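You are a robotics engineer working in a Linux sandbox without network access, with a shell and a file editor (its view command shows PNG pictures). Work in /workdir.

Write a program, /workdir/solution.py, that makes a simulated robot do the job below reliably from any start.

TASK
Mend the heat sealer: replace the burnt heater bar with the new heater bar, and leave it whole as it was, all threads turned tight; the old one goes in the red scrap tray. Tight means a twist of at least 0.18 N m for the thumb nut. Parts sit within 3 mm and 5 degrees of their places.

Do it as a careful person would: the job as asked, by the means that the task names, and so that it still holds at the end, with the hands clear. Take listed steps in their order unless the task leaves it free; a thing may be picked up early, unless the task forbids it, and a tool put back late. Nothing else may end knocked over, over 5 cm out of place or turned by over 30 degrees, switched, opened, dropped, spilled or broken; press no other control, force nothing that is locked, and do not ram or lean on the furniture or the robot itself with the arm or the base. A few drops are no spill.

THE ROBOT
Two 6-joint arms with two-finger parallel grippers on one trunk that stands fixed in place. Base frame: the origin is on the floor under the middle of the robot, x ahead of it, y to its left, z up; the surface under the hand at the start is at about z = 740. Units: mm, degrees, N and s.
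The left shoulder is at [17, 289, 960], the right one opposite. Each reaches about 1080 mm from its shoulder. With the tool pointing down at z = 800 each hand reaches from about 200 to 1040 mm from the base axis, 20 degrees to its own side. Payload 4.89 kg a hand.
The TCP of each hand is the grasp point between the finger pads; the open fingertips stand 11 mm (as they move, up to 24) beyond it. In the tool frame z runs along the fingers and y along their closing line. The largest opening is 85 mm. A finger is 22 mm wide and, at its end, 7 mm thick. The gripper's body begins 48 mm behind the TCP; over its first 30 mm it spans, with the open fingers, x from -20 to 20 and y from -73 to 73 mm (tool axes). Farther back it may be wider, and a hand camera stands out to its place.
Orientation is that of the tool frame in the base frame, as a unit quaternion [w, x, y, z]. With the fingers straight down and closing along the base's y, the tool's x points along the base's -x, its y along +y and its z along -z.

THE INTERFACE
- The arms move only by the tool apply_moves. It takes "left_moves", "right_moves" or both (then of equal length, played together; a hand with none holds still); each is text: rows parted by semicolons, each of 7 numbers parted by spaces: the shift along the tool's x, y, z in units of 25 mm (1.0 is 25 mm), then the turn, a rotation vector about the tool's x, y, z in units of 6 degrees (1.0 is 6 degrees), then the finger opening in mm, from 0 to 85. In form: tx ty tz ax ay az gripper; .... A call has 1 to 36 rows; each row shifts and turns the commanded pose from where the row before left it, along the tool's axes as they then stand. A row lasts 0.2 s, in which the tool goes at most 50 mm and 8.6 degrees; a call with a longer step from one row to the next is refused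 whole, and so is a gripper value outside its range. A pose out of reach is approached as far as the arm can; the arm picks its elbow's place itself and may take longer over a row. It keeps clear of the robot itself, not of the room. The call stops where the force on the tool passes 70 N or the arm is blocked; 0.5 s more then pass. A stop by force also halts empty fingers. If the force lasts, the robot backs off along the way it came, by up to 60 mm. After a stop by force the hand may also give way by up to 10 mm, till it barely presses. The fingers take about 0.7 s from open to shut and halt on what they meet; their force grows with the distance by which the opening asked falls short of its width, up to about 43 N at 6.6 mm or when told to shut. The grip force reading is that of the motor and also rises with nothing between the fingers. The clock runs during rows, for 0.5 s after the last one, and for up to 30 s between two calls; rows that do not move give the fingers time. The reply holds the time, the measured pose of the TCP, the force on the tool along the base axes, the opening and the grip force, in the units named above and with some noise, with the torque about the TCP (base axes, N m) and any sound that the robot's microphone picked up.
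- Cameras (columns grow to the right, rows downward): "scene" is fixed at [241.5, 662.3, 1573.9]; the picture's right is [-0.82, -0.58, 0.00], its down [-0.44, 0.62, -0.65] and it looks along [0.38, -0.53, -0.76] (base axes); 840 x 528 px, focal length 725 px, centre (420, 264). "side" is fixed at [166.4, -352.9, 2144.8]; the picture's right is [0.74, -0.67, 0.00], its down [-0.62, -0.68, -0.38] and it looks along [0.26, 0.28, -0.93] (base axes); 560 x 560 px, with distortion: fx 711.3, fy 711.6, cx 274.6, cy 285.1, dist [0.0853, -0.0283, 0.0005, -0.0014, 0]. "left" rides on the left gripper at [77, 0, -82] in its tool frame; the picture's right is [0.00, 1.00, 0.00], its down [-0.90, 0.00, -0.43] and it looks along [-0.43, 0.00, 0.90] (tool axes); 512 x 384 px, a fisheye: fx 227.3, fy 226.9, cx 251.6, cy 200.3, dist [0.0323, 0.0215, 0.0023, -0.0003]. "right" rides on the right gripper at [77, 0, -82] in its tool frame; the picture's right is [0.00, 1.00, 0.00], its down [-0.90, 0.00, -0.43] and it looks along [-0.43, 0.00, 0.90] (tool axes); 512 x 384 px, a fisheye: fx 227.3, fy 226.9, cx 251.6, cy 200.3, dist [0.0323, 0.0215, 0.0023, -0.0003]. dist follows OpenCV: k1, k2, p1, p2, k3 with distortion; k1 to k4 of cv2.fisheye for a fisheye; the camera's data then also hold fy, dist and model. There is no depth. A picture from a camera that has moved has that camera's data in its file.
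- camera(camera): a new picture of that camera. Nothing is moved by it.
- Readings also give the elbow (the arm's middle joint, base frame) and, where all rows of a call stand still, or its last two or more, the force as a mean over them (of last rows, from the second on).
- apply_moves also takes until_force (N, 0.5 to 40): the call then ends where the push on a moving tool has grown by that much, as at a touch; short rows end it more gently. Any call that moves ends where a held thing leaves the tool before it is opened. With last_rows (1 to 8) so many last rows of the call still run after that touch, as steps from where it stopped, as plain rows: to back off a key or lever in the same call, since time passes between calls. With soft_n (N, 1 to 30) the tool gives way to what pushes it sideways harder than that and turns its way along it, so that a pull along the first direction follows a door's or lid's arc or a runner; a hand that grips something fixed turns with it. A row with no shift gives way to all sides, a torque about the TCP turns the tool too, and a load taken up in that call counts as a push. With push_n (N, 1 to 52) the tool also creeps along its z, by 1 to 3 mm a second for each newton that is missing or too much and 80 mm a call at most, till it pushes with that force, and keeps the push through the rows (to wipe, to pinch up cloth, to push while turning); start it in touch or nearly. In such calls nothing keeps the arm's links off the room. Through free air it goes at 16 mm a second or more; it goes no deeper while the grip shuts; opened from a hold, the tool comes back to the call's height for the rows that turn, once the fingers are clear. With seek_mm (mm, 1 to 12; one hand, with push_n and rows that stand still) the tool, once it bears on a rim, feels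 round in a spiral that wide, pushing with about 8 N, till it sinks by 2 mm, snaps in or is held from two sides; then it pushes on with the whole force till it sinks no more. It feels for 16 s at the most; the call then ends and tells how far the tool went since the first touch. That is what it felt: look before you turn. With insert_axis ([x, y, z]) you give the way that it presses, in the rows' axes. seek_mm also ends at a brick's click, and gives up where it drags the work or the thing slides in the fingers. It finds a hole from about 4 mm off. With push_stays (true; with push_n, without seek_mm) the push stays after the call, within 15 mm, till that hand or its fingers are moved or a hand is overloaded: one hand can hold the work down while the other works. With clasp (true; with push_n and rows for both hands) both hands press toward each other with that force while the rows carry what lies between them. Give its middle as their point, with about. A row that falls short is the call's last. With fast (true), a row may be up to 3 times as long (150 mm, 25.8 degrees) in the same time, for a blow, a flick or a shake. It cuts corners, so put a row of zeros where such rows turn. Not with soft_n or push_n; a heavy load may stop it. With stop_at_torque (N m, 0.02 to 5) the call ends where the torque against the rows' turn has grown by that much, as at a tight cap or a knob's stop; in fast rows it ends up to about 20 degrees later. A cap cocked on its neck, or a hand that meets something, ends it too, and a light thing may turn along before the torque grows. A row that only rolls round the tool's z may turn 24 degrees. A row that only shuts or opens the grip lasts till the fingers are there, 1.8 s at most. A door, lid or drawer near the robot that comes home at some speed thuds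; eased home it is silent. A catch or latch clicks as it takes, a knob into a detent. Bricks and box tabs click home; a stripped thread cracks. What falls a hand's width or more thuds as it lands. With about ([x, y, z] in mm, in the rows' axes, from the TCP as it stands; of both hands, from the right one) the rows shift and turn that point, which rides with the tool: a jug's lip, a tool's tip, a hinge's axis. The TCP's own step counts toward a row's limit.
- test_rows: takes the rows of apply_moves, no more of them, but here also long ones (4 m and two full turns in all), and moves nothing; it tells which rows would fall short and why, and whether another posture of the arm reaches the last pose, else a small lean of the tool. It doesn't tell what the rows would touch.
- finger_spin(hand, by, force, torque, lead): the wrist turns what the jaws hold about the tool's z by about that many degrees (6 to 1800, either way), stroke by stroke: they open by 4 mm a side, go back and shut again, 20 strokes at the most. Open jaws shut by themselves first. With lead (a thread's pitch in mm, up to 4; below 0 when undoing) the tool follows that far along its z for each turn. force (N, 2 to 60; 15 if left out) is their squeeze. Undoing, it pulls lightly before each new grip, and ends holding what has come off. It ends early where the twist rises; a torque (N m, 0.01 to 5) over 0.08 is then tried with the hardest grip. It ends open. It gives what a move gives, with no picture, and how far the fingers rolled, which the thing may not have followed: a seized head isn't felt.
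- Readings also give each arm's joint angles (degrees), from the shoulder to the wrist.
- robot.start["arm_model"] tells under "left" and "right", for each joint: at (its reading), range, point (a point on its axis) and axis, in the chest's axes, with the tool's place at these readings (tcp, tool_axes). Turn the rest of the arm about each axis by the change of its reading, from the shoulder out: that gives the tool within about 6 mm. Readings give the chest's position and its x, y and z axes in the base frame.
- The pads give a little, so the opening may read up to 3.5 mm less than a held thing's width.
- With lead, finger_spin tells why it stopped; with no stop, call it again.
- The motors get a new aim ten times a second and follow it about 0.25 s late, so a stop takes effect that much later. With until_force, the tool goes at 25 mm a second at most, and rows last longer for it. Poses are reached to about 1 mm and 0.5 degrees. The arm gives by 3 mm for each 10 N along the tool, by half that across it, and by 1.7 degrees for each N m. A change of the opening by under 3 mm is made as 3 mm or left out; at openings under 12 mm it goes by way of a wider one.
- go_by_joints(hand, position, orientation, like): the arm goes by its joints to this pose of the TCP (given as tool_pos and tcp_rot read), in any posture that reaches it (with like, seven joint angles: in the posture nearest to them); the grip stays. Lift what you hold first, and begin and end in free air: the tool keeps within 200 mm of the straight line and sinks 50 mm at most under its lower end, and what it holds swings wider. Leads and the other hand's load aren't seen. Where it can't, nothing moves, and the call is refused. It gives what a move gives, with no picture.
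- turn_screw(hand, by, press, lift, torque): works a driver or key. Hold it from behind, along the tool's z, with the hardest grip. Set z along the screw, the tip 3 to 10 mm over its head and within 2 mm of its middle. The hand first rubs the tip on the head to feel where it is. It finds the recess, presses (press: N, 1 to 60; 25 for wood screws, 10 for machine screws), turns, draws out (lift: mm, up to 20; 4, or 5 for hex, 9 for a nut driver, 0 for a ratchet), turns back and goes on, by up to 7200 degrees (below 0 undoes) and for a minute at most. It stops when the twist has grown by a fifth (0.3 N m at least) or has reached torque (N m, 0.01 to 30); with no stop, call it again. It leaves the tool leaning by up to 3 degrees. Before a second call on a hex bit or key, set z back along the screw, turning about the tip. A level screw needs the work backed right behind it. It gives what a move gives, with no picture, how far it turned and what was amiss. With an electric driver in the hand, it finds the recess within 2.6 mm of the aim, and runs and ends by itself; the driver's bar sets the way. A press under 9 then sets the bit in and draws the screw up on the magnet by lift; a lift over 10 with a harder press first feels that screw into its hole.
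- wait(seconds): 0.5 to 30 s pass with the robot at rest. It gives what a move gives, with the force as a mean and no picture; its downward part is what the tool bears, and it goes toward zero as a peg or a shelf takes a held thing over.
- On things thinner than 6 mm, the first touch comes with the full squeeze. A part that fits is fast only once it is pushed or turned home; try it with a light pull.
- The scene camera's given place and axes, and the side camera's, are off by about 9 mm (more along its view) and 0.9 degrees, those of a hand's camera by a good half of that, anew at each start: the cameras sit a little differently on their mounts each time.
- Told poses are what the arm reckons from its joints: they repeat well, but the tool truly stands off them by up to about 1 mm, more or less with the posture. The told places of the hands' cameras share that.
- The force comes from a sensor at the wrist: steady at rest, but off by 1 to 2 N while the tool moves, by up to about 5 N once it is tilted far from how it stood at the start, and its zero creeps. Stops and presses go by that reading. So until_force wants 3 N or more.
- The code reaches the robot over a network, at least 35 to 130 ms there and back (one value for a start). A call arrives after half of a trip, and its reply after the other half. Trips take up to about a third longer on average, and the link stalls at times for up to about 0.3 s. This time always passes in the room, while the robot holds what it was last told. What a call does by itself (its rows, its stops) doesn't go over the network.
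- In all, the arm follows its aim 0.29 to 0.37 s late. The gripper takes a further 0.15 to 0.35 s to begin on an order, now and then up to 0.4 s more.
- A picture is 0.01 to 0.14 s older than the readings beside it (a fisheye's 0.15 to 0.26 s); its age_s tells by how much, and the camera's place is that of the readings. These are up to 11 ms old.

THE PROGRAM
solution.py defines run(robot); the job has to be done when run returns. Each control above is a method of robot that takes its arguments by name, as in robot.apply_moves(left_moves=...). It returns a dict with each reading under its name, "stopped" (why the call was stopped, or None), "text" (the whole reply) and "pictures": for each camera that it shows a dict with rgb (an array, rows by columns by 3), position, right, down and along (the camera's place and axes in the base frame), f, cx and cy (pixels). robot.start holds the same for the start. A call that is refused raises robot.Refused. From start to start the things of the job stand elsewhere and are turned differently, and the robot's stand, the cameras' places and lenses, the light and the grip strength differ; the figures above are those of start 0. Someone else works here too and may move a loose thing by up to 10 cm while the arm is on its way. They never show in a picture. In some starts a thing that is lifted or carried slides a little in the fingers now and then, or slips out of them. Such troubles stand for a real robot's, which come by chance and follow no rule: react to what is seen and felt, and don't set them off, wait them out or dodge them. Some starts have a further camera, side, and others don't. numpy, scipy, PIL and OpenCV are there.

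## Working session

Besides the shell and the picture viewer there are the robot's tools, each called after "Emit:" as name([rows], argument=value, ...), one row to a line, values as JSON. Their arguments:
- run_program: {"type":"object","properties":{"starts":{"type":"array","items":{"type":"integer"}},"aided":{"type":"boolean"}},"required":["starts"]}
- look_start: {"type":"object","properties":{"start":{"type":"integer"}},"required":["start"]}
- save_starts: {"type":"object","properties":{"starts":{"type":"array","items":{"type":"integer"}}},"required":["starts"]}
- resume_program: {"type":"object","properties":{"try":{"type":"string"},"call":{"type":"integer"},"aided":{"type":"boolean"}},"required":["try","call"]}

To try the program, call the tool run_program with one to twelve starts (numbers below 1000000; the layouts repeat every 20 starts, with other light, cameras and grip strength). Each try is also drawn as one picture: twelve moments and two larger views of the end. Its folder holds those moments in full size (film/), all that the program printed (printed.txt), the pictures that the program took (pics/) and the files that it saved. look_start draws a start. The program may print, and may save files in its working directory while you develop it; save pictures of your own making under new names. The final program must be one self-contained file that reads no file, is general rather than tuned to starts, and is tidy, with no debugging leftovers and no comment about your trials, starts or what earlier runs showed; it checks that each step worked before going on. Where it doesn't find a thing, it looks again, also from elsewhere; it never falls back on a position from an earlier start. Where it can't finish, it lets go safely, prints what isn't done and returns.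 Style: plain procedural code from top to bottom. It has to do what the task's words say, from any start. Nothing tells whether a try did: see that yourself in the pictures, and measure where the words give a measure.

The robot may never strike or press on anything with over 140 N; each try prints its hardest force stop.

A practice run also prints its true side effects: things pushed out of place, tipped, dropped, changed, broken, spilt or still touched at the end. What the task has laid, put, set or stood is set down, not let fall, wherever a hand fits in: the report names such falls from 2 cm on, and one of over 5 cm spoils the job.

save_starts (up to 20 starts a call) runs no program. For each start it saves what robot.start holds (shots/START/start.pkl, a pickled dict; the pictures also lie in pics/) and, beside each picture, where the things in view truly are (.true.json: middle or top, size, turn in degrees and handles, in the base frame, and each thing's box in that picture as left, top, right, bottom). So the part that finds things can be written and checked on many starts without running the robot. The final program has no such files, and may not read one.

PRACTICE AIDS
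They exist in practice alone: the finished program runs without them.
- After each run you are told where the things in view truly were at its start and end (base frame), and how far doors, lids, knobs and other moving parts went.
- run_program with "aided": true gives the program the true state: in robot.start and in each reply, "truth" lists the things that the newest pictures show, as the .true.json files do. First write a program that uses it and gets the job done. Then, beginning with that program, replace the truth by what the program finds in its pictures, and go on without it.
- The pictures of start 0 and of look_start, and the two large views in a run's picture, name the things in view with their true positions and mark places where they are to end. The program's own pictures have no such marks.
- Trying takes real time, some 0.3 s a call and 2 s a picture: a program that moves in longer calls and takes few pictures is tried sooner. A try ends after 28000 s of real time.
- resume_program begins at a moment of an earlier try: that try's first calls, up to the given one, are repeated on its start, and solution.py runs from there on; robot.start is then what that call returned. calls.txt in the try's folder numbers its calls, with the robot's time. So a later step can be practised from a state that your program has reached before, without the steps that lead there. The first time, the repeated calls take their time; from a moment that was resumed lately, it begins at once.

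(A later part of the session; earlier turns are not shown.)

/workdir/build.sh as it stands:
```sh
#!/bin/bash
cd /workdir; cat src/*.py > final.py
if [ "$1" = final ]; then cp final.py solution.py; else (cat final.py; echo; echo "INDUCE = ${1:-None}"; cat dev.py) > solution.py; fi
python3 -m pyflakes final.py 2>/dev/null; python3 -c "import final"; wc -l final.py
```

```bash
cd /workdir && cat src/30_handle.py
```

```text
# ---------------------------------------------------------------- planning grips

def box_points(low, high):
    """Points that fill a box."""
    ticks = [np.linspace(a, b, int((b - a) / 7) + 2) for a, b in zip(low, high)]
    return np.stack(np.meshgrid(*ticks), -1).reshape(-1, 3)


def obstacles(part, shoving=False):
    """Points in all that the gripper must keep clear of when it takes a part; for shoving, without loose bars."""
    boxes = SEALER_BOXES + [((x - 3, -3, 0), (x + 3, 3, STUD_TIP)) for x in NUTS.values()]
    points = [to_base(state['sealer'], box_points(*box)) for box in boxes] + ([] if shoving else state['bumps'])
    for other in places:
        if other != part and status[other] != 'fallen' and (not shoving or other in NUTS or status[other] == 'fitted'):
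            half = footprint(other) / 2
            points.append(to_base(last_pose(other), box_points([*-half, -HEIGHT[other]], [*half, 0])))
    if 'tray' in state:
        tray = box_points(-TRAY_SIZE / 2, TRAY_SIZE / 2)
        points.append(to_base(state['tray'], tray[(np.abs(tray[:, :2]) > TRAY_SIZE[:2] / 2 - 8).any(1)]))
    return np.vstack(points)


def clearance(points, place, yaw, opening):
    """The least distance from the downward gripper and its camera to the points, with the TCP at a place."""
    half = opening / 2
    sections = [(11, half + 8, -FINGERTIP + 2), (13, half + 13, 5), (16, half + 24, 15), (18, half + 34, 24),
                (20, max(63, half + 32), 55), (50, 63, 85)]
    x, y, z = ((points[np.linalg.norm(points[:, :2] - place[:2], axis=1) < 120] - place) @ turn_z(yaw)).T
    gaps = [np.max([np.abs(x) - across, np.abs(y) - along, bottom - z], 0) for across, along, bottom in sections]
    return np.min(gaps + [np.max([np.abs(x + 78) - 24, np.abs(y) - 20, 60 - z], 0)], initial=ENOUGH_ROOM)


def roomiest(hand, points, grips, opening):
    """The first of some places and yaws of the TCP that leaves enough room, or else the best. Also gives its room."""
    rooms = []
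    for place, yaw in grips:
        rooms.append(clearance(points, place, yaw, opening) - round(shortfall(hand, place)))
        if rooms[-1] >= ENOUGH_ROOM:
            break
    return *grips[np.argmax(rooms)], max(rooms)


def plan_grip(hand, points, part, pose):
    """The place and yaw of the TCP for a grip on a part, as deep and central as can be, and the room that it leaves."""
    ahead = state['sealer'][3]
    turn = (pose[3] - ahead + 90) % 180 - 90
    turns = range(90, -91, -15) if part in NUTS else [each for each in (turn, turn - 180, turn + 180) if abs(each) < 120]
    deepest = max(ground_under(pose), pose[2] - HEIGHT[part] - 16) + HOLD
    grips = [(np.r_[to_base(pose, [offset, 0, 0])[:2], height], ahead + each)
             for height in np.arange(deepest, max(pose[2] + FINGERTIP - 7, deepest + 1), 4)
             for offset in ([0] if part in NUTS else [0, -30, 30, -60, 60]) for each in turns]
    return roomiest(hand, points, grips, WIDTH[part] + 10)


def overlap(points, part, pose):
    """How deep the points reach into a part at a pose, sideways."""
    own = to_own(pose, points)
    beside = own[(own[:, 2] > 4 - HEIGHT[part]) & (own[:, 2] < 4), :2]
    return (footprint(part) / 2 - np.abs(beside)).min(1).max(initial=0)


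def plan_drag(hand, part, pose):
    """The shortest shift of a part over its ground that makes room for a grip; if need be it shoves a loose bar."""
    nearest = min(to_own(state['sealer'], pose[:3])[0] - 1, SEALER_NEAR)
    for points in (obstacles(part), obstacles(part, shoving=True)):
        ways = [np.r_[turn_z(pose[3] + angle)[:, 0], 0, 0] for angle in range(0, 360, 30)]
        for length in range(10, 121, 5):
            ways = [way for way in ways if overlap(points, part, pose + length * way) < overlap(points, part, pose) + 1
                    and ground_under(pose + (length + 5) * way) == ground_under(pose)
                    and to_own(state['sealer'], (pose + length * way)[:3])[0] > nearest]
            for way in ways:
                if plan_grip(hand, points, part, pose + (length - 4) * way)[2] >= ENOUGH_ROOM:
                    return length * way[:3]
    raise Setback(f'there is no room to take the {part}')


# ---------------------------------------------------------------- picking up and setting down

def take_hold(hand, part, offset=0.0):
    """Shut the fingers and check that the part is between them; offset tells how far ahead of its middle."""
    grip(hand, 0)
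    width = reading(hand, 'grip_width')
    if min(abs(width - WIDTH[part]), abs(width - HEIGHT[part])) > 2:
        status[part] = 'fallen'
        grip(hand, WIDTH[part] + 10)
        raise Setback(f'the fingers did not close on the {part}')
    arms[hand].update(holds=part, offset=offset)


def let_go(hand, condition):
    """Open the fingers a little and draw them back from the part."""
    arm, (place, axes) = arms[hand], tool_pose(hand)
    part, arm['holds'] = arm['holds'], None
    grip(hand, WIDTH[part] + 9)
    top = place + turn_z(yaw_of(axes)) @ [-arm['offset'], 0, HEIGHT[part] - HOLD]
    note(part, condition, np.r_[top, yaw_of(axes)])
    withdraw(hand, 35)


def reach_round(hand, part, place, yaw, slack=3.0):
    """Sink the opened fingers round a part, with the TCP ending at a place or at most so much over it."""
    grip(hand, WIDTH[part] + 10)
    travel(hand, place + (slack + 25) * UP, yaw)
    go(hand, place + (slack + 21) * UP, pointing_down(yaw))
    if lower(hand, place[2], force=6, step=3.0):
        stop = arms[hand]['place']
        if stop[2] > place[2] + slack:
            state['bumps'] += [stop + turn_z(yaw) @ [0, side * (WIDTH[part] / 2 + 9), -FINGERTIP] for side in (-1, 1)]
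            withdraw(hand, 30)
            raise Setback(f'the fingers met something on their way to the {part}')
        withdraw(hand, 2)


def lift(hand, height):
    """Raise the held part gently. If it is stuck, leave it there."""
    part, place = arms[hand]['holds'], arms[hand]['place']
    if play(hand, rise_rows(hand, height, 3.0), until_force=12):
        lower(hand, place[2])
        let_go(hand, 'fallen')
        raise Setback(f'the {part} is stuck')
    status[part], state['bumps'] = 'loose', []


def set_down(hand, place, yaw):
    """Lower the held part till it rests, and tell how much higher than the given place that is."""
    travel(hand, place + turn_z(yaw) @ [arms[hand]['offset'], 0, HOLD + 30], yaw)
    if not lower(hand, place[2] + HOLD + 7, force=6, step=4.0):
        lower(hand, place[2] + HOLD - 5, force=5, step=1.5)
    return tool_pose(hand)[0][2] - HOLD - place[2]


def lay_aside(hand, spots=None):
    """Set the held part on the first spot that proves free: a nut on the deck beside its stud, others on the table."""
    part, ahead = arms[hand]['holds'], state['sealer'][3]
    if spots is None:
        spots = [to_base(state['sealer'], [NUTS[part] * share, LANE, 0]) for share in (1, 0.65)] if part in NUTS else state['free']
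    for place in spots:
        if set_down(hand, place, ahead + 90 * (part in NUTS)) < 9:
            break
    let_go(hand, 'laid aside')


def drag_clear(hand, part, pose):
    """Press on a part that leaves no room for the fingers, and drag it to where there is room."""
    shift = plan_drag(hand, part, pose)
    if press_on(hand, part, pose):
        play(hand, still_rows(hand, 4) + rows_to(hand, arms[hand]['place'] + shift, step=5.0), push_n=7)
        note(part, 'loose', pose + np.r_[shift, 0, 0])
    withdraw(hand, 30)


def turn_over(giver):
    """Turn the held bar or cover by a quarter about its length: the other hand takes it by its other two faces."""
    taker, part, sealer = OTHER[giver], arms[giver]['holds'], state['sealer']
    across = {giver: reading(giver, 'grip_width'), taker: WIDTH[part] + HEIGHT[part] - reading(giver, 'grip_width')}
    middle = state['free'][0] + (DECK + 45) * UP
    axes = {hand: Rotation.from_rotvec(-SIDE[hand] * np.pi / 4 * axes_of(sealer)[:, 0]).as_matrix() @ pointing_down(sealer[3])
            for hand in SIDE}
    goals = {hand: middle - (HOLD - across[OTHER[hand]] / 2) * axes[hand][:, 2] for hand in SIDE}
    goals[taker] -= axes_of(sealer) @ [HAND_GAP, 0, 0]
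    travel(giver, goals[giver], sealer[3])
    go(giver, goals[giver], axes[giver])
    grip(taker, across[taker] + 16)
    travel(taker, goals[taker] - 110 * axes[taker][:, 2], sealer[3])
    go(taker, goals[taker] - 40 * axes[taker][:, 2], axes[taker])
    if play(taker, rows_to(taker, goals[taker], step=4.0), until_force=6):
        raise Setback(f'the {taker} hand met something on its way to the {part}')
    take_hold(taker, part, -HAND_GAP)
    arms[giver]['holds'] = None
    grip(giver, across[giver] + 16)
    rest(giver)
    lay_aside(taker)
    rest(taker)


def tip_nut(hand, nut, pose):
    """Turn a tipped nut toward upright: take it with the hand leaning one way, and set it down leaning the other."""
    outward, head = state['sealer'][3] + SIDE[hand] * 70, to_base(pose, HEAD_MIDDLE)
    yaw = outward + (pose[3] - outward + 90) % 180 - 90 if pose[4] < 180 else outward
    leans = min(pose[4], 75) * np.array([-1, 2]) / 3
    if np.cos(np.radians(yaw - pose[3])) > 0 and pose[4] < 180:
        leans = leans[::-1]
    grip(hand, WIDTH[nut] + 10)
    travel(hand, head + 70 * UP, yaw)
    for lean in leans:
        axes = leaning(yaw, lean)
        tip = np.r_[head[:2] + 8 * axes[:2, 2], ground_under(head) + 2 + FINGER_HALF * abs(axes[2, 0])]
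        place = tip - FINGERTIP * axes[:, 2]
        go(hand, place + 30 * UP, axes)
        lower(hand, place[2] - 3 * bool(arms[hand]['holds']), step=3.0)
        if arms[hand]['holds']:
            let_go(hand, 'loose')
        else:
            take_hold(hand, nut)
            lift(hand, 20)
    note(nut, 'loose', grounded(nut, np.r_[head, yaw]))


def pick_up(hand, part):
    """Take a loose part by its middle, the right way up.

    One that lies badly is first dragged clear, laid flat on the table and turned. For a bar or the cover
    that takes both hands, so it is done on that side of the sealer which both reach well.
    """
    flat = False
    for _ in range(12):
        pose, upright = find_part(hand, part)
        place, yaw, room = plan_grip(hand, obstacles(part), part, pose)
        central = np.linalg.norm(place - np.r_[pose[:2], ground_under(pose) + HOLD]) < 1
        ready = central and (upright or flat and part == 'burnt bar')
        if room < 1:
            drag_clear(hand, part, pose)
            continue
        if flat and not ready and part in NUTS:
            tip_nut(hand, part, tipped_pose(hand, part, pose))
            continue
        if not ready and not flat:
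            shared_side = 1 if state['sealer'][1] < 25 else -1
            find_free_places(hand, part, SIDE[hand] * (ASIDE + 80) if part in NUTS else shared_side * ASIDE)
        reach_round(hand, part, place, yaw, 3 if ready else max(pose[2] + FINGERTIP - 4 - place[2], 3))
        take_hold(hand, part, ((place - pose[:3]) @ turn_z(yaw))[0])
        lift(hand, 8 if ready else 70)
        if ready:
            return
        if flat and central:
            turn_over(hand)
        else:
            lay_aside(hand, state['free'])
        flat = True
    raise Setback(f'the {part} was not brought to lie well')
```

```bash
cd /workdir && cat src/40_steps.py; cat dev.py
```

```text
# ---------------------------------------------------------------- the nuts

def recentre(hand, centre):
    """Shift the middle of the strokes by what the sideways force at the end of a stroke tells."""
    force = reading(hand, 'wrist_force') @ axes_of(state['sealer'])
    return centre + axes_of(state['sealer']) @ np.clip(SIDEWAYS_GIVE * force * [0.6, 0.3, 0], -0.7, 0.7)


def note_on_stud(nut, centre):
    """Note that a nut is on its stud, held with the TCP at a place."""
    note(nut, 'fitted', np.r_[centre + (HEIGHT[nut] - HOLD) * UP, state['sealer'][3]])


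def regrip(hand, nut, centre, yaw):
    """Let go of a nut on its stud, roll back and take it again. Returns the force and twist read while open."""
    arms[hand]['holds'] = None
    play(hand, rows_to(hand, centre) + grip_rows(hand, 35)
         + roll_rows(hand, yaw - yaw_of(arms[hand]['axes'])) + still_rows(hand, 1))
    play(hand, rows_to(hand, centre, pointing_down(yaw)) + still_rows(hand, 3))
    zeros = reading(hand, 'wrist_force')[2], reading(hand, 'torque')[2]
    take_hold(hand, nut)
    return zeros


def unscrew(hand, nut):
    """Turn a nut off its stud and lift it clear."""
    grip(hand, 35)
    hover(hand)
    start, centre = state['sealer'][3] - STROKE / 2, last_pose(nut)[:3] + (HOLD - HEIGHT[nut] + 0.5) * UP
    rise = PITCH * STROKE / 360
    reach_round(hand, nut, centre, start)
    for _ in range(30):
        zero, _ = regrip(hand, nut, centre, start)
        play(hand, roll_rows(hand, STROKE) + rise_rows(hand, rise) + still_rows(hand, 3), touching=True)
        centre = recentre(hand, centre) + rise * UP * (places[nut][2] < seats[nut][2] + THREAD)
        note_on_stud(nut, centre - 0.5 * UP)
        play(hand, rise_rows(hand, 2.5) + still_rows(hand, 3), touching=True)
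        if zero - reading(hand, 'wrist_force')[2] < 2.5 and not play(hand, rise_rows(hand, 12, 1.5), until_force=4):
            status[nut], seats[nut][:2] = 'loose', places[nut][:2]
            return
    raise Setback(f'the {nut} does not come off')


def circle_rows(hand, radius):
    """Rows that take the hand once round a small level circle about its place."""
    middle, rows = arms[hand]['place'], []
    for angle in np.linspace(0, 2 * np.pi, 11):
        rows += rows_to(hand, middle + radius * np.array([np.cos(angle), np.sin(angle), 0]))
    return rows + rows_to(hand, middle)


def rub(hand, goal, axes, radius):
    """Rub a part that is caught on the tip of a stud round a small circle, under a light push."""
    lower(hand, goal[2] - 4, force=4, step=0.7)
    caught = tool_pose(hand)[0][2]
    go(hand, np.r_[goal[:2], caught + 2], axes)
    play(hand, rows_to(hand, [*goal[:2], caught - 1.5], axes, 1.0) + circle_rows(hand, radius), touching=True)


def is_on_stud(hand):
    """Whether the stud is in the held nut's bore: lifted a little, the nut is then stopped on both sides."""
    start, sideways = arms[hand]['place'], axes_of(state['sealer']) @ [4, 0, 0]
    for way in (1, -1):
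        play(hand, rows_to(hand, start + 1.5 * UP) + still_rows(hand), touching=True)
        stopped = play(hand, rows_to(hand, start + 1.5 * UP + way * sideways, step=0.5), touching=True, until_force=4)
        if not stopped:
            break
    play(hand, rows_to(hand, start + 1.5 * UP) + still_rows(hand), touching=True)
    return stopped


def start_nut(hand, nut):
    """Put the held nut over its stud, down to the start of the thread. Returns the place of the TCP there."""
    goal, yaw = seat_of(nut)[:3] + (THREAD + HOLD - HEIGHT[nut]) * UP, state['sealer'][3] + STROKE / 2
    travel(hand, goal + 16 * UP, yaw)
    settle(hand, goal + 11 * UP, pointing_down(yaw))
    for radius in (0, 0.8, 1.5, 2.2, 3.0):
        if radius:
            rub(hand, goal, pointing_down(yaw), radius)
        lower(hand, goal[2] - 4, force=4, step=0.7)
        centre = tool_pose(hand)[0]
        if centre[2] < goal[2] + 4 and is_on_stud(hand):
            note_on_stud(nut, centre)
            return centre
    go(hand, goal + 16 * UP)
    raise Setback(f'the {nut} does not go onto its stud')


def tighten(hand, zero):
    """Turn the held nut on in small steps, and tell whether it bore a tight twist twice within a stroke.

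    The twist falls back whenever the pads slip, so its highest readings count.
    """
    twists = [0]
    for _ in range(int(STROKE / 6)):
        play(hand, roll_rows(hand, -6) + still_rows(hand, 3), touching=True)
        twists = sorted(twists + [reading(hand, 'torque')[2] - zero])
        if twists[-2] > TIGHT_TWIST:
            break
    return twists[-2] > LEAST_TWIST


def screw_down(hand, nut, centre):
    """Turn a started nut down its stud and tighten it."""
    start, lowest = state['sealer'][3] + STROKE / 2, seat_of(nut)[2] + HOLD - HEIGHT[nut] + 0.5
    play(hand, rows_to(hand, centre) + still_rows(hand), touching=True)
    for _ in range(30):
        seated = play(hand, roll_rows(hand, -STROKE, 15.0) + still_rows(hand), touching=True, stop_at_torque=SEATED_TWIST)
        if not seated:
            centre = recentre(hand, centre)
            centre[2] = max(centre[2] - PITCH * STROKE / 360, lowest)
        note_on_stud(nut, centre)
        _, zero = regrip(hand, nut, centre, start)
        if seated:
            if tighten(hand, zero):
                let_go(hand, 'fitted')
                return
            regrip(hand, nut, centre, start)
    raise Setback(f'the {nut} does not come down on the cover')


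# ---------------------------------------------------------------- the bars and the cover

def lift_off(hand, part):
    """Take a bar or the cover by its middle and draw it up off the studs."""
    grip(hand, WIDTH[part] + 10)
    hover(hand)
    reach_round(hand, part, to_base(state['sealer'], [0, 0, HOLD]), state['sealer'][3])
    take_hold(hand, part)
    lift(hand, STUD_TIP + 6)


def seat_strip(hand, part):
    """Put the held bar or cover over both studs, down on its seat. Where it is caught, rub it in."""
    for _ in range(4):
        pose = held_pose(hover(hand), part)
        place, axes = tool_pose(hand)
        if abs(pose[4]) > 12 or np.abs(to_own(pose, place) - [0, 0, HOLD - HEIGHT[part]]).max() > 12:
            raise Setback(f'the {part} has slid too far in the fingers')
        goal, axes = to_base(seat_of(part), to_own(pose, place)), axes_of(seat_of(part)) @ axes_of(pose).T @ axes
        settle(hand, goal + (STUD_TIP + 4) * UP, axes)
        for radius in (0, 0.7, 0.7, 1.2):
            if radius:
                rub(hand, goal, axes, radius)
            lower(hand, goal[2] - 3, force=4, step=0.7)
            if tool_pose(hand)[0][2] < goal[2] + 2.5:
                let_go(hand, 'loose')
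                return
        go(hand, goal + (STUD_TIP + 10) * UP)
    raise Setback(f'the {part} does not go onto the studs')


def press_home(hand, part):
    """Feel that both ends of a seated part are down. An end that hangs on its stud is rubbed till it drops."""
    for x in (-62, 62):
        top = to_base(seat_of(part), [x, 0, 0])
        for radius in (1.5, 2.2, 3.0, 3.0):
            if feel(hand, top) < 0.8:
                break
            go(hand, top + (FINGERTIP + 6) * UP)
            rub(hand, top + FINGERTIP * UP, arms[hand]['axes'], radius)
        else:
            raise Setback(f'the {part} is not fully down')


# ---------------------------------------------------------------- the job

def fetch(hand, part):
    """Take a part from wherever it is."""
    if status[part] == 'fallen':
        is_seated(hand, part)
    if status[part] != 'fitted':
        pick_up(hand, part)
    elif part in NUTS:
        unscrew(hand, part)
    else:
        lift_off(hand, part)


def take_off(hand, part):
    if part not in NUTS:
        find_free_places(hand, part, SIDE[hand] * ASIDE)
    fetch(hand, part)
    lay_aside(hand)


def scrap(hand, part):
    find_free_places(hand, part, SIDE[hand] * ASIDE)
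    find_tray(hand)
    fetch(hand, part)
    if abs(set_down(hand, np.r_[state['tray'][:2], table_height() + TRAY_FLOOR], state['tray'][3])) > 12:
        raise Setback(f'the {part} did not reach the floor of the tray')
    let_go(hand, 'loose')
    find_tray(hand)
    if not in_tray(find_part(hand, part)[0], -5):
        raise Setback(f'the {part} is not in the tray')
    status[part] = 'scrapped'


def fit_strip(hand, part):
    if status[part] != 'fallen' or not is_seated(hand, part):
        find_free_places(hand, part, SIDE[hand] * ASIDE)
        fetch(hand, part)
        seat_strip(hand, part)
        if not is_seated(hand, part):
            status[part] = 'fallen'
            raise Setback(f'the {part} is not on its seat')
    if part == 'cover':
        press_home(hand, part)


def fit_nut(hand, nut):
    grip(hand, 35)
    hover(hand)
    fetch(hand, nut)
    screw_down(hand, nut, start_nut(hand, nut))
    if abs(feel(hand, seat_of(nut))) > 2:
        raise Setback(f'the {nut} is not down on the cover')


def clear_hand(hand):
    """Free the hand of what it holds: leave a fitted part where it is, and lay another aside."""
    part = arms[hand]['holds']
    if part and status[part] == 'fitted':
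        let_go(hand, 'fitted')
    elif part:
        lay_aside(hand)


def persist(hand, step, *arguments):
    """Do a step, beginning it anew after each setback."""
    for _ in range(ATTEMPTS):
        try:
            if arms[hand]['holds']:
                rest(OTHER[hand])
            clear_hand(hand)
            clear_hand(OTHER[hand])
            rest(OTHER[hand])
            return step(hand, *arguments)
        except Setback as setback:
            print(f'Setback: {setback}.')
    raise Setback(f'{ATTEMPTS} attempts failed')


def begin(robot):
    """Set down what is known before the first look."""
    for record in (state, arms, mounts, places, seats, status):
        record.clear()
    state.update(robot=robot, reply=robot.start, calibrated=[], misses=[], bumps=[],
                 sealer=np.array([*WORK_MIDDLE, USUAL_TABLE + DECK, 0, 0]))
    for hand in SIDE:
        place, axes = tool_pose(hand)
        arms[hand] = {'place': place, 'axes': axes, 'opening': 85, 'readings': 0, 'holds': None, 'offset': 0}
    for part in HEIGHT:
        seats[part] = np.array([NUTS.get(part, 0), 0, HEIGHT[part] + HEIGHT['cover'] * (part in NUTS), 0, 0])
        places[part], status[part] = seats[part].copy(), 'fitted'
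    del places['new bar']
    status['new bar'] = 'loose'


def run(robot):
    begin(robot)
    worker, helper = 'right', 'left'
    try:
        persist(worker, bring_in, first_guesses(robot.start['pictures']))
        persist(worker, find_part, 'new bar')
        for part in ('near nut', 'far nut', 'cover'):
            persist(worker, take_off, part)
        persist(helper, bring_in, [state['sealer']])
        persist(helper, scrap, 'burnt bar')
        persist(worker, bring_in, [state['sealer']])
        for part in ('new bar', 'cover'):
            persist(worker, fit_strip, part)
        for nut in ('near nut', 'far nut'):
            persist(worker, fit_nut, nut)
        print('The sealer is mended.')
    except (Setback, robot.Refused) as trouble:
        print(f'Not finished: {trouble}. The parts are left so: {status}.')
    for hand in SIDE:
        try:
            persist(hand, rest)
        except (Setback, robot.Refused) as trouble:
            print(f'The {hand} hand is not back at rest: {trouble}.')


# ---- development logging (not part of the final program)
import pickle, functools, traceback
np.set_printoptions(precision=2, suppress=True, linewidth=200)
LOG = open('log.txt', 'w'); VIEWS = []; CALLS = [0]
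def log(*a):
    print('[%d t%.0f]' % (CALLS[0], state['reply']['time']), *a, file=LOG, flush=True)
def _short(v):
    if isinstance(v, dict): return 'view'
    if isinstance(v, (list, tuple)): return '(' + ', '.join(_short(x) for x in v[:4]) + ')'
    if isinstance(v, (float, np.floating)): return '%.2f' % v
    if callable(v): return v.__name__
    return str(v)
def _truth(): return state['reply'].get('truth') or []
def _wrap(name, before=False):
    f = globals()[name]
    @functools.wraps(f)
    def g(*a, **k):
        if before: log('>>', name, _short(a))
        r = f(*a, **k)
        log('  ', name, '' if before else _short(a), '->', _short(r)); return r
    globals()[name] = g
for _n in DEV_STEPS if 'DEV_STEPS' in globals() else 'bring_in take_off scrap fit_strip fit_nut pick_up find_part drag_clear lay_aside screw_down start_nut seat_strip rub tighten turn_over tip_nut survey inspect'.split():
    if _n in globals(): _wrap(_n, True)
for _n in 'spot_part confirm held_pose is_seated set_down spot_tray spot_sealer is_on_stud feel note plan_drag tipped_pose upright_pose reach_round'.split():
    if _n in globals(): _wrap(_n)
INDUCE = globals().get('INDUCE'); DROPS = {}; QUIET = [0]
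class _Robot:
    def __init__(s, r): s.r = r; s.start = r.start; s.Refused = r.Refused
    def camera(s, camera):
        r = s.r.camera(camera=camera); CALLS[0] += 1
        p = dict(r['pictures'][camera]); p['rgb'] = cv2.imencode('.png', p['rgb'])[1]
        VIEWS.append(dict(call=CALLS[0], hand=camera, pic=p, truth=r.get('truth'), mounts=dict(mounts), sealer=state['sealer'].copy(),
                          read={k: v for k, v in state['reply'].items() if k not in ('pictures', 'truth', 'arm_model')}))
        log('camera', camera, [(t['name'][:7], t['centre'], t.get('yaw'), t.get('tilt')) for t in r.get('truth') or [] if 'centre' in t and t['name'][:3] in ('new', 'bur', 'jaw', 'thu')])
        return r
    def apply_moves(s, **k):
        h = 'left' if 'left_moves' in k else 'right'; part = arms[h]['holds']
        rows = [[float(x) for x in r.split()] for r in k[h + '_moves'].split(';')]
        side = [i for i, r in enumerate(rows) if np.hypot(r[0], r[1]) > 0.3]
        if INDUCE and part and len(k) == 1 and side and status[part] != 'fitted' and DROPS.get(part, 0) < INDUCE['most'] and RNG.random() < INDUCE['nut' if part in NUTS else 'strip'] and state['reply']['time'] > QUIET[0]:
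            DROPS[part] = DROPS.get(part, 0) + 1
            n = int(RNG.integers(max(side[0] - 2, 0), side[-1] + 1))
            rows = rows[:n] + [r[:6] + [WIDTH[part] + 12] for r in (rows[n:] + [[0] * 7] * 3)[:3]]
            txt = lambda R: '; '.join(' '.join('%.4f' % x for x in r) for r in R)
            s._apply(**{h + '_moves': txt(rows[:32] + [[0] * 6 + [WIDTH[part] + 12]] * 3)})
            r = dict(s._apply(**{h + '_moves': txt([[0] * 7] * 2)})); r['stopped'] = 'induced drop'
            log('INDUCED DROP', part); print('drop', part[:5], 'call', CALLS[0]); QUIET[0] = r['time'] + 5
            return r
        return s._apply(**k)
    def _apply(s, **k):
        r = s.r.apply_moves(**k); CALLS[0] += 1
        h = 'left' if 'left_moves' in k else 'right'; q = r[h + '_tcp_rot']
        R = Rotation.from_quat([q[1], q[2], q[3], q[0]]).as_matrix()
        extra = [l[:120] for l in r['text'].split('\n') if not l.startswith(('time', 'left', 'right', 'chest', 'stopped'))]
        print('[%d t%.0f]' % (CALLS[0], r['time']), h[0], 'n%d' % (k[h + '_moves'].count(';') + 1), {a: b for a, b in k.items() if 'moves' not in a} or '',
              r[h + '_tool_pos'], 'e', np.round(np.array(r[h + '_tool_pos']) - arms[h]['place'], 1), 'yaw%.1f' % yaw_of(R), 'F', r[h + '_wrist_force'], 'T', r[h + '_torque'], 'w', r[h + '_grip_width'],
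              (r['stopped'] or '')[:70], extra or '', file=LOG, flush=True)
        return r
_run = run
def run(robot):
    global RNG; RNG = np.random.default_rng(int(abs(robot.start['right_tool_pos'][0] * 10)) + int(robot.start['pictures']['scene']['rgb'][::50, ::50].sum()) + (INDUCE or {}).get('seed', 0))
    try: _run(_Robot(robot))
    except Exception: print(traceback.format_exc()[-900:])
    finally:
        print('time', state['reply']['time'], 'calls', CALLS[0]); pickle.dump(VIEWS, open('views.pkl', 'wb'))
```

```bash
cd /workdir && ./build.sh "dict(most=1, strip=0.0, nut=0.35, seed=3)"; cat lg.sh; cat ed.py; ls
```

```text
1556 final.py
#!/bin/bash
# lg.sh run from to [all]
python3 - "$@" <<'P'
import sys,re,pickle,numpy as np
run,a,b=sys.argv[1],int(sys.argv[2]),int(sys.argv[3]); mode=sys.argv[4] if len(sys.argv)>4 else ''
last=None
for l in open(f'/workdir/runs/{run}/log.txt'):
    m=re.match(r'\[(\d+) t',l)
    if not m: continue
    if ' camera ' in l:
        T=set(re.findall(r"\('(\w\w\w)[\w ]*', \[(.*?)\], (.*?), (.*?)\)",l)); seen=globals().setdefault('SEEN',set()); new=T-seen; seen|=T
        l=l.split(' camera')[0]+' cam '+' '.join('%s[%s]y%s t%s'%t for t in sorted(new))
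        if not new: continue
    if not a<=int(m[1])<=b: continue
    mv=re.match(r'\[\d+ t\d+\] [lr] n',l)
    if mv and mode!='all' and '{' not in l: continue
    if 'upright_pose' in l or (mode!='all' and re.search(r'\]    (inspect|survey|find_part|reach_round|note|pick_up|lay_aside|drag_clear|set_down|spot_tray) |>> (inspect|find_part|pick_up)',l)): continue
    l=re.sub(r' e \[.*?\]| T \[.*?\]','',l) if mode!='all' else l
    l=re.sub(r'stopped in row (\d+).*',r'STOP\1',l); l=re.sub(r'\(view, [\w ]+, \[.*?\]\)','',l); l=re.sub(r' t\d+\]',']',l,count=1)
    l=re.sub(r'(\d\.\d)\d+',r'\1',l)
    l=re.sub(r' +',' ',l).replace('.0,',',').replace('.0]',']').replace("'","").replace('until_force','uf')
    print(l.rstrip()[:200])
P
def sub(f,a,b,n=1):
    s=open(f).read(); assert s.count(a)>=1,(f,a); open(f,'w').write(s.replace(a,b) if n==0 else s.replace(a,b,n))
def cut(f,a,b,new):
    s=open(f).read(); i=s.index(a); j=s.index(b,i); open(f,'w').write(s[:i]+new+s[j:])
H,A,V,Fd,Ha,S=['/workdir/src/'+x for x in '00_head.py 05_arms.py 10_vision.py 20_find.py 30_handle.py 40_steps.py'.split()]
build.sh
cases.py
dev.py
dl.py
ed.py
exp_drop.py
exp_drop2.py
final.py
final_old.py
last.sh
lg.sh
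lib0.py
main0.py
mont.py
moved.py
moved0.py
pics
runs
shots
slides.py
solution.py
src
src_v1
src_v2
src_v3
start0
t1.py
t10.py
t11.py
t12.py
t13.py
t14.py
t15.py
t16.py
t17.py
t18.py
t19.py
t2.py
t20.py
t21.py
t22.py
t23.py
t24.py
t25.py
t26.py
t27.py
t28.py
t29.py
t3.py
t30.py
t31.py
t32.py
t33.py
t34.py
t35.py
t4.py
t5.py
t6.py
t7.py
t8.py
t9.py
tmp
vis.py
vl.py
```

Emit:
run_program(starts=[0,1,2,4,6,7,8,9], aided=true)

```text
start 0: the program ran to its end; ended at 1281 s after 587 calls; force stops 0; side effects: none; picture: runs/024_start0/film.png
truly, at the start (base frame, mm): new heater bar middle [484.0, -267.0, 746.0], turned 135.0 degrees; jaw cover middle [530.0, -100.0, 803.0], turned -90.0 degrees; thumb nut middle [445.0, -100.0, 818.0], turned -90.0 degrees; thumb nut middle [615.0, -100.0, 818.0], turned -90.0 degrees; red scrap tray top [540.0, 160.0, 744.0], turned -90.0 degrees; heat sealer arm middle [776.0, -100.0, 986.0], turned to 120.0 degrees (shut 0.0, open 120.0); red scrap tray middle [540.0, 160.0, 755.0], turned -90.0 degrees; returned heat sealer middle [558.0, -100.0, 801.0], turned -90.0 degrees; leaflet middle [881.0, 263.0, 873.0], turned -87.0 degrees
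truly, at the end (base frame, mm): new heater bar middle [530.0, -100.0, 802.0], turned 90.0 degrees; jaw cover middle [529.0, -100.0, 803.0], turned -90.0 degrees; thumb nut middle [445.0, -100.0, 818.0], turned 25.0 degrees; thumb nut middle [615.0, -100.0, 818.0], turned 3.0 degrees; burnt heater bar middle [547.0, 161.0, 750.0], turned -90.0 degrees; red scrap tray top [540.0, 160.0, 744.0], turned -90.0 degrees
truly, parts that move: heat sealer arm turns from 0 (shut) to 120 (open) degrees: 120 at the start, 120 to 120 on the way, 120 at the end
drop near  call 101
Setback: the near nut slipped out of the fingers.
Setback: the fingers did not close on the new bar.
drop far n call 460
Setback: the far nut slipped out of the fingers.
The sealer is mended.
time 1280.6 calls 587

start 1: the program ran to its end; ended at 1206 s after 553 calls; force stops 0; side effects: none; picture: runs/024_start1/film.png
truly, at the start (base frame, mm): new heater bar middle [596.0, -235.0, 746.0], turned -63.0 degrees; jaw cover middle [530.0, -50.0, 803.0], turned -90.0 degrees; thumb nut middle [445.0, -50.0, 818.0], turned -90.0 degrees; thumb nut middle [615.0, -50.0, 818.0], turned -90.0 degrees; red scrap tray top [540.0, 210.0, 744.0], turned -90.0 degrees; red scrap tray middle [540.0, 210.0, 755.0], turned -90.0 degrees; heat sealer arm middle [776.0, -50.0, 986.0], turned to 120.0 degrees (shut 0.0, open 120.0); leaflet middle [907.0, 340.0, 873.0], turned -97.0 degrees; returned heat sealer middle [558.0, -50.0, 801.0], turned -90.0 degrees
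truly, at the end (base frame, mm): new heater bar middle [530.0, -50.0, 802.0], turned -90.0 degrees; jaw cover middle [530.0, -50.0, 803.0], turned -90.0 degrees; thumb nut middle [445.0, -51.0, 818.0], turned 9.0 degrees; thumb nut middle [615.0, -50.0, 818.0], turned -162.0 degrees; burnt heater bar middle [545.0, 210.0, 750.0], turned -90.0 degrees; red scrap tray top [540.0, 210.0, 744.0], turned -90.0 degrees
truly, parts that move: heat sealer arm turns from 0 (shut) to 120 (open) degrees: 120 at the start, 120 to 120 on the way, 120 at the end
drop near  call 101
Setback: the near nut slipped out of the fingers.
drop far n call 201
Setback: the far nut slipped out of the fingers.
Setback: the fingers met something on their way to the new bar.
The sealer is mended.
time 1206.3 calls 553

start 2: the program ran to its end; ended at 1647 s after 815 calls; force stops 4, the hardest at 70 N; side effects: none; picture: runs/024_start2/film.png
truly, at the start (base frame, mm): new heater bar middle [602.0, -211.0, 746.0], turned 28.0 degrees; jaw cover middle [530.0, -50.0, 803.0], turned -90.0 degrees; thumb nut middle [445.0, -50.0, 818.0], turned -90.0 degrees; thumb nut middle [615.0, -50.0, 818.0], turned -90.0 degrees; red scrap tray top [540.0, 210.0, 744.0], turned -90.0 degrees; heat sealer arm middle [776.0, -50.0, 986.0], turned to 120.0 degrees (shut 0.0, open 120.0); red scrap tray middle [540.0, 210.0, 755.0], turned -90.0 degrees; returned heat sealer middle [557.0, -50.0, 801.0], turned -90.0 degrees; leaflet middle [872.0, 338.0, 873.0], turned -109.0 degrees
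truly, at the end (base frame, mm): new heater bar middle [530.0, -50.0, 802.0], turned 90.0 degrees; jaw cover middle [530.0, -51.0, 803.0], turned -90.0 degrees; thumb nut middle [655.0, 28.0, 748.0], turned 52.0 degrees; thumb nut middle [605.0, -26.0, 804.0], turned -73.0 degrees; burnt heater bar middle [544.0, 210.0, 750.0], turned -90.0 degrees; red scrap tray top [540.0, 210.0, 744.0], turned -90.0 degrees
truly, parts that move: heat sealer arm turns from 0 (shut) to 120 (open) degrees: 120 at the start, 120 to 120 on the way, 120 at the end
drop near  call 301
Setback: the near nut slipped out of the fingers.
Setback: the right hand was stopped: stopped in row 7 (right hand): the force on the tool passed its limit at 70 N (the readings are from after the stop); the commanded pose is now the measured one.
Setback: the right hand was stopped: stopped in row 7 (right hand): the force on the tool passed its limit at 70 N (the readings are from after the stop); the commanded pose is now the measured one.
Setback: the right hand was stopped: stopped in row 7 (right hand): the force on the tool passed its limit at 70 N (the readings are from after the stop); the commanded pose is now the measured one.
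Setback: the right hand was stopped: stopped in row 8 (right hand): the force on the tool passed its limit at 70 N (the readings are from after the stop); the commanded pose is now the measured one.
Setback: the near nut was not brought to lie well.
Setback: the near nut was not brought to lie well.
Setback: the near nut was not brought to lie well.
Setback: the near nut was not brought to lie well.
Setback: the near nut was not brought to lie well.
Not finished: 10 attempts failed. The parts are left so: {'near nut': 'loose', 'far nut': 'laid aside', 'cover': 'fitted', 'burnt bar': 'scrapped', 'new bar': 'fitted'}.
time 1647.4 calls 815

start 4: the program ran to its end; ended at 1125 s after 519 calls; force stops 0; side effects: none; picture: runs/024_start4/film.png
truly, at the start (base frame, mm): new heater bar middle [522.0, -211.0, 746.0], turned -118.0 degrees; jaw cover middle [530.0, -50.0, 803.0], turned -90.0 degrees; thumb nut middle [445.0, -50.0, 818.0], turned -90.0 degrees; thumb nut middle [615.0, -50.0, 818.0], turned -90.0 degrees; red scrap tray top [540.0, 210.0, 744.0], turned -90.0 degrees; heat sealer arm middle [776.0, -50.0, 986.0], turned to 120.0 degrees (shut 0.0, open 120.0); red scrap tray middle [540.0, 210.0, 755.0], turned -90.0 degrees; returned heat sealer middle [557.0, -50.0, 801.0], turned -90.0 degrees; leaflet middle [877.0, 316.0, 873.0], turned -104.0 degrees
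truly, at the end (base frame, mm): new heater bar middle [530.0, -51.0, 802.0], turned -90.0 degrees; jaw cover middle [529.0, -50.0, 803.0], turned -90.0 degrees; thumb nut middle [445.0, -50.0, 818.0], turned 157.0 degrees; thumb nut middle [721.0, 179.0, 748.0], turned 66.0 degrees; burnt heater bar middle [545.0, 214.0, 750.0], turned -90.0 degrees; red scrap tray top [540.0, 210.0, 744.0], turned -90.0 degrees
truly, parts that move: heat sealer arm turns from 0 (shut) to 120 (open) degrees: 120 at the start, 120 to 120 on the way, 120 at the end
drop near  call 301
Setback: the near nut slipped out of the fingers.
drop far n call 428
Setback: the far nut slipped out of the fingers.
Setback: there is no room to take the far nut.
Setback: there is no room to take the far nut.
Setback: there is no room to take the far nut.
Setback: there is no room to take the far nut.
Setback: there is no room to take the far nut.
Setback: there is no room to take the far nut.
Setback: there is no room to take the far nut.
Setback: there is no room to take the far nut.
Setback: there is no room to take the far nut.
Not finished: 10 attempts failed. The parts are left so: {'near nut': 'fitted', 'far nut': 'loose', 'cover': 'fitted', 'burnt bar': 'scrapped', 'new bar': 'fitted'}.
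time 1124.8 calls 519

start 6: the program ran to its end; ended at 1698 s after 829 calls; force stops 0; side effects: none; picture: runs/024_start6/film.png
truly, at the start (base frame, mm): new heater bar middle [552.0, -104.0, 746.0], turned 35.0 degrees; jaw cover middle [530.0, 50.0, 803.0], turned -90.0 degrees; thumb nut middle [445.0, 50.0, 818.0], turned -90.0 degrees; thumb nut middle [615.0, 50.0, 818.0], turned -90.0 degrees; red scrap tray top [540.0, 310.0, 744.0], turned -90.0 degrees; heat sealer arm middle [776.0, 50.0, 986.0], turned to 120.0 degrees (shut 0.0, open 120.0); returned heat sealer middle [558.0, 50.0, 801.0], turned -90.0 degrees; red scrap tray middle [540.0, 310.0, 755.0], turned -90.0 degrees; leaflet middle [868.0, 410.0, 873.0], turned -99.0 degrees
truly, at the end (base frame, mm): new heater bar middle [530.0, 50.0, 802.0], turned 90.0 degrees; jaw cover middle [530.0, 50.0, 803.0], turned -90.0 degrees; thumb nut middle [526.0, -154.0, 751.0], turned 48.0 degrees; thumb nut middle [615.0, 78.0, 804.0], turned -89.0 degrees; burnt heater bar middle [545.0, 310.0, 750.0], turned -90.0 degrees; red scrap tray top [540.0, 310.0, 744.0], turned -90.0 degrees; returned heat sealer middle [558.0, 50.0, 801.0], turned -90.0 degrees; heat sealer arm middle [776.0, 50.0, 986.0], turned to 120.0 degrees (shut 0.0, open 120.0)
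truly, parts that move: heat sealer arm turns from 0 (shut) to 120 (open) degrees: 120 at the start, 120 to 120 on the way, 120 at the end
drop near  call 301
Setback: the near nut slipped out of the fingers.
Setback: the near nut was not found.
Setback: the near nut was not found.
Setback: the right hand does not reach its place.
Setback: the right hand does not reach its place.
Setback: the right hand does not reach its place.
Setback: the right hand does not reach its place.
Setback: the right hand does not reach its place.
Setback: the right hand does not reach its place.
Setback: the right hand does not reach its place.
Not finished: 10 attempts failed. The parts are left so: {'near nut': 'loose', 'far nut': 'laid aside', 'cover': 'fitted', 'burnt bar': 'scrapped', 'new bar': 'fitted'}.
time 1697.7 calls 829

start 7: the program ran to its end; ended at 1109 s after 519 calls; force stops 0; side effects: none; picture: runs/024_start7/film.png
truly, at the start (base frame, mm): new heater bar middle [510.0, -278.0, 746.0], turned -174.0 degrees; jaw cover middle [580.0, -50.0, 803.0], turned -90.0 degrees; thumb nut middle [495.0, -50.0, 818.0], turned -90.0 degrees; thumb nut middle [665.0, -50.0, 818.0], turned -90.0 degrees; red scrap tray top [590.0, 210.0, 744.0], turned -90.0 degrees; red scrap tray middle [590.0, 210.0, 755.0], turned -90.0 degrees; returned heat sealer middle [607.0, -50.0, 801.0], turned -90.0 degrees; heat sealer arm middle [826.0, -50.0, 986.0], turned to 120.0 degrees (shut 0.0, open 120.0)
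truly, at the end (base frame, mm): new heater bar middle [580.0, -50.0, 802.0], turned -90.0 degrees; jaw cover middle [580.0, -50.0, 803.0], turned -90.0 degrees; thumb nut middle [494.0, -50.0, 818.0], turned -22.0 degrees; thumb nut middle [664.0, -50.0, 818.0], turned -161.0 degrees; burnt heater bar middle [595.0, 212.0, 750.0], turned -90.0 degrees; red scrap tray top [590.0, 210.0, 744.0], turned -90.0 degrees
truly, parts that move: heat sealer arm turns from 0 (shut) to 120 (open) degrees: 120 at the start, 120 to 120 on the way, 120 at the end
drop near  call 101
Setback: the near nut slipped out of the fingers.
The sealer is mended.
time 1108.5 calls 519

start 8: the program ran to its end; ended at 1504 s after 736 calls; force stops 0; side effects: none; picture: runs/024_start8/film.png
truly, at the start (base frame, mm): new heater bar middle [478.0, -194.0, 746.0], turned 102.0 degrees; jaw cover middle [530.0, 0.0, 803.0], turned -90.0 degrees; thumb nut middle [445.0, 0.0, 818.0], turned -90.0 degrees; thumb nut middle [615.0, 0.0, 818.0], turned -90.0 degrees; red scrap tray top [540.0, 260.0, 744.0], turned -90.0 degrees; heat sealer arm middle [776.0, 0.0, 986.0], turned to 120.0 degrees (shut 0.0, open 120.0); red scrap tray middle [540.0, 260.0, 755.0], turned -90.0 degrees; returned heat sealer middle [558.0, 0.0, 801.0], turned -90.0 degrees; leaflet middle [834.0, 428.0, 873.0], turned -90.0 degrees
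truly, at the end (base frame, mm): new heater bar middle [530.0, 0.0, 802.0], turned 90.0 degrees; jaw cover middle [530.0, 0.0, 803.0], turned -90.0 degrees; thumb nut middle [530.0, -201.0, 753.0], turned -36.0 degrees; thumb nut middle [615.0, 29.0, 804.0], turned -89.0 degrees; burnt heater bar middle [541.0, 265.0, 750.0], turned -90.0 degrees; red scrap tray top [540.0, 260.0, 744.0], turned -90.0 degrees; returned heat sealer middle [558.0, 0.0, 801.0], turned -90.0 degrees; heat sealer arm middle [776.0, 0.0, 986.0], turned to 120.0 degrees (shut 0.0, open 120.0)
truly, parts that move: heat sealer arm turns from 0 (shut) to 120 (open) degrees: 120 at the start, 120 to 120 on the way, 120 at the end
drop near  call 310
Setback: the near nut slipped out of the fingers.
Setback: the right hand does not reach its place.
Setback: the right hand does not reach its place.
Setback: the right hand does not reach its place.
Setback: the right hand does not reach its place.
Setback: the right hand does not reach its place.
Setback: the right hand does not reach its place.
Setback: the right hand does not reach its place.
Setback: the right hand does not reach its place.
Setback: the right hand does not reach its place.
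Not finished: 10 attempts failed. The parts are left so: {'near nut': 'loose', 'far nut': 'laid aside', 'cover': 'fitted', 'burnt bar': 'scrapped', 'new bar': 'fitted'}.
time 1504.1 calls 736

start 9: the program ran to its end; ended at 1286 s after 597 calls; force stops 0; side effects: none; picture: runs/024_start9/film.png
truly, at the start (base frame, mm): new heater bar middle [458.0, -103.0, 746.0], turned -74.0 degrees; jaw cover middle [430.0, 50.0, 803.0], turned -90.0 degrees; thumb nut middle [345.0, 50.0, 818.0], turned -90.0 degrees; thumb nut middle [515.0, 50.0, 818.0], turned -90.0 degrees; red scrap tray top [440.0, 310.0, 744.0], turned -90.0 degrees; heat sealer arm middle [676.0, 50.0, 986.0], turned to 120.0 degrees (shut 0.0, open 120.0); red scrap tray middle [440.0, 310.0, 755.0], turned -90.0 degrees; leaflet middle [785.0, 259.0, 873.0], turned -104.0 degrees; returned heat sealer middle [458.0, 50.0, 801.0], turned -90.0 degrees
truly, at the end (base frame, mm): new heater bar middle [430.0, 50.0, 802.0], turned -90.0 degrees; jaw cover middle [430.0, 50.0, 803.0], turned -90.0 degrees; thumb nut middle [345.0, 50.0, 818.0], turned 25.0 degrees; thumb nut middle [515.0, 50.0, 818.0], turned 128.0 degrees; burnt heater bar middle [443.0, 310.0, 750.0], turned -90.0 degrees; red scrap tray top [440.0, 310.0, 744.0], turned -90.0 degrees; red scrap tray middle [440.0, 310.0, 755.0], turned -90.0 degrees
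truly, parts that move: heat sealer arm turns from 0 (shut) to 120 (open) degrees: 120 at the start, 120 to 120 on the way, 120 at the end
drop near  call 101
Setback: the near nut slipped out of the fingers.
drop far n call 421
Setback: the far nut slipped out of the fingers.
The sealer is mended.
time 1286.0 calls 597
```

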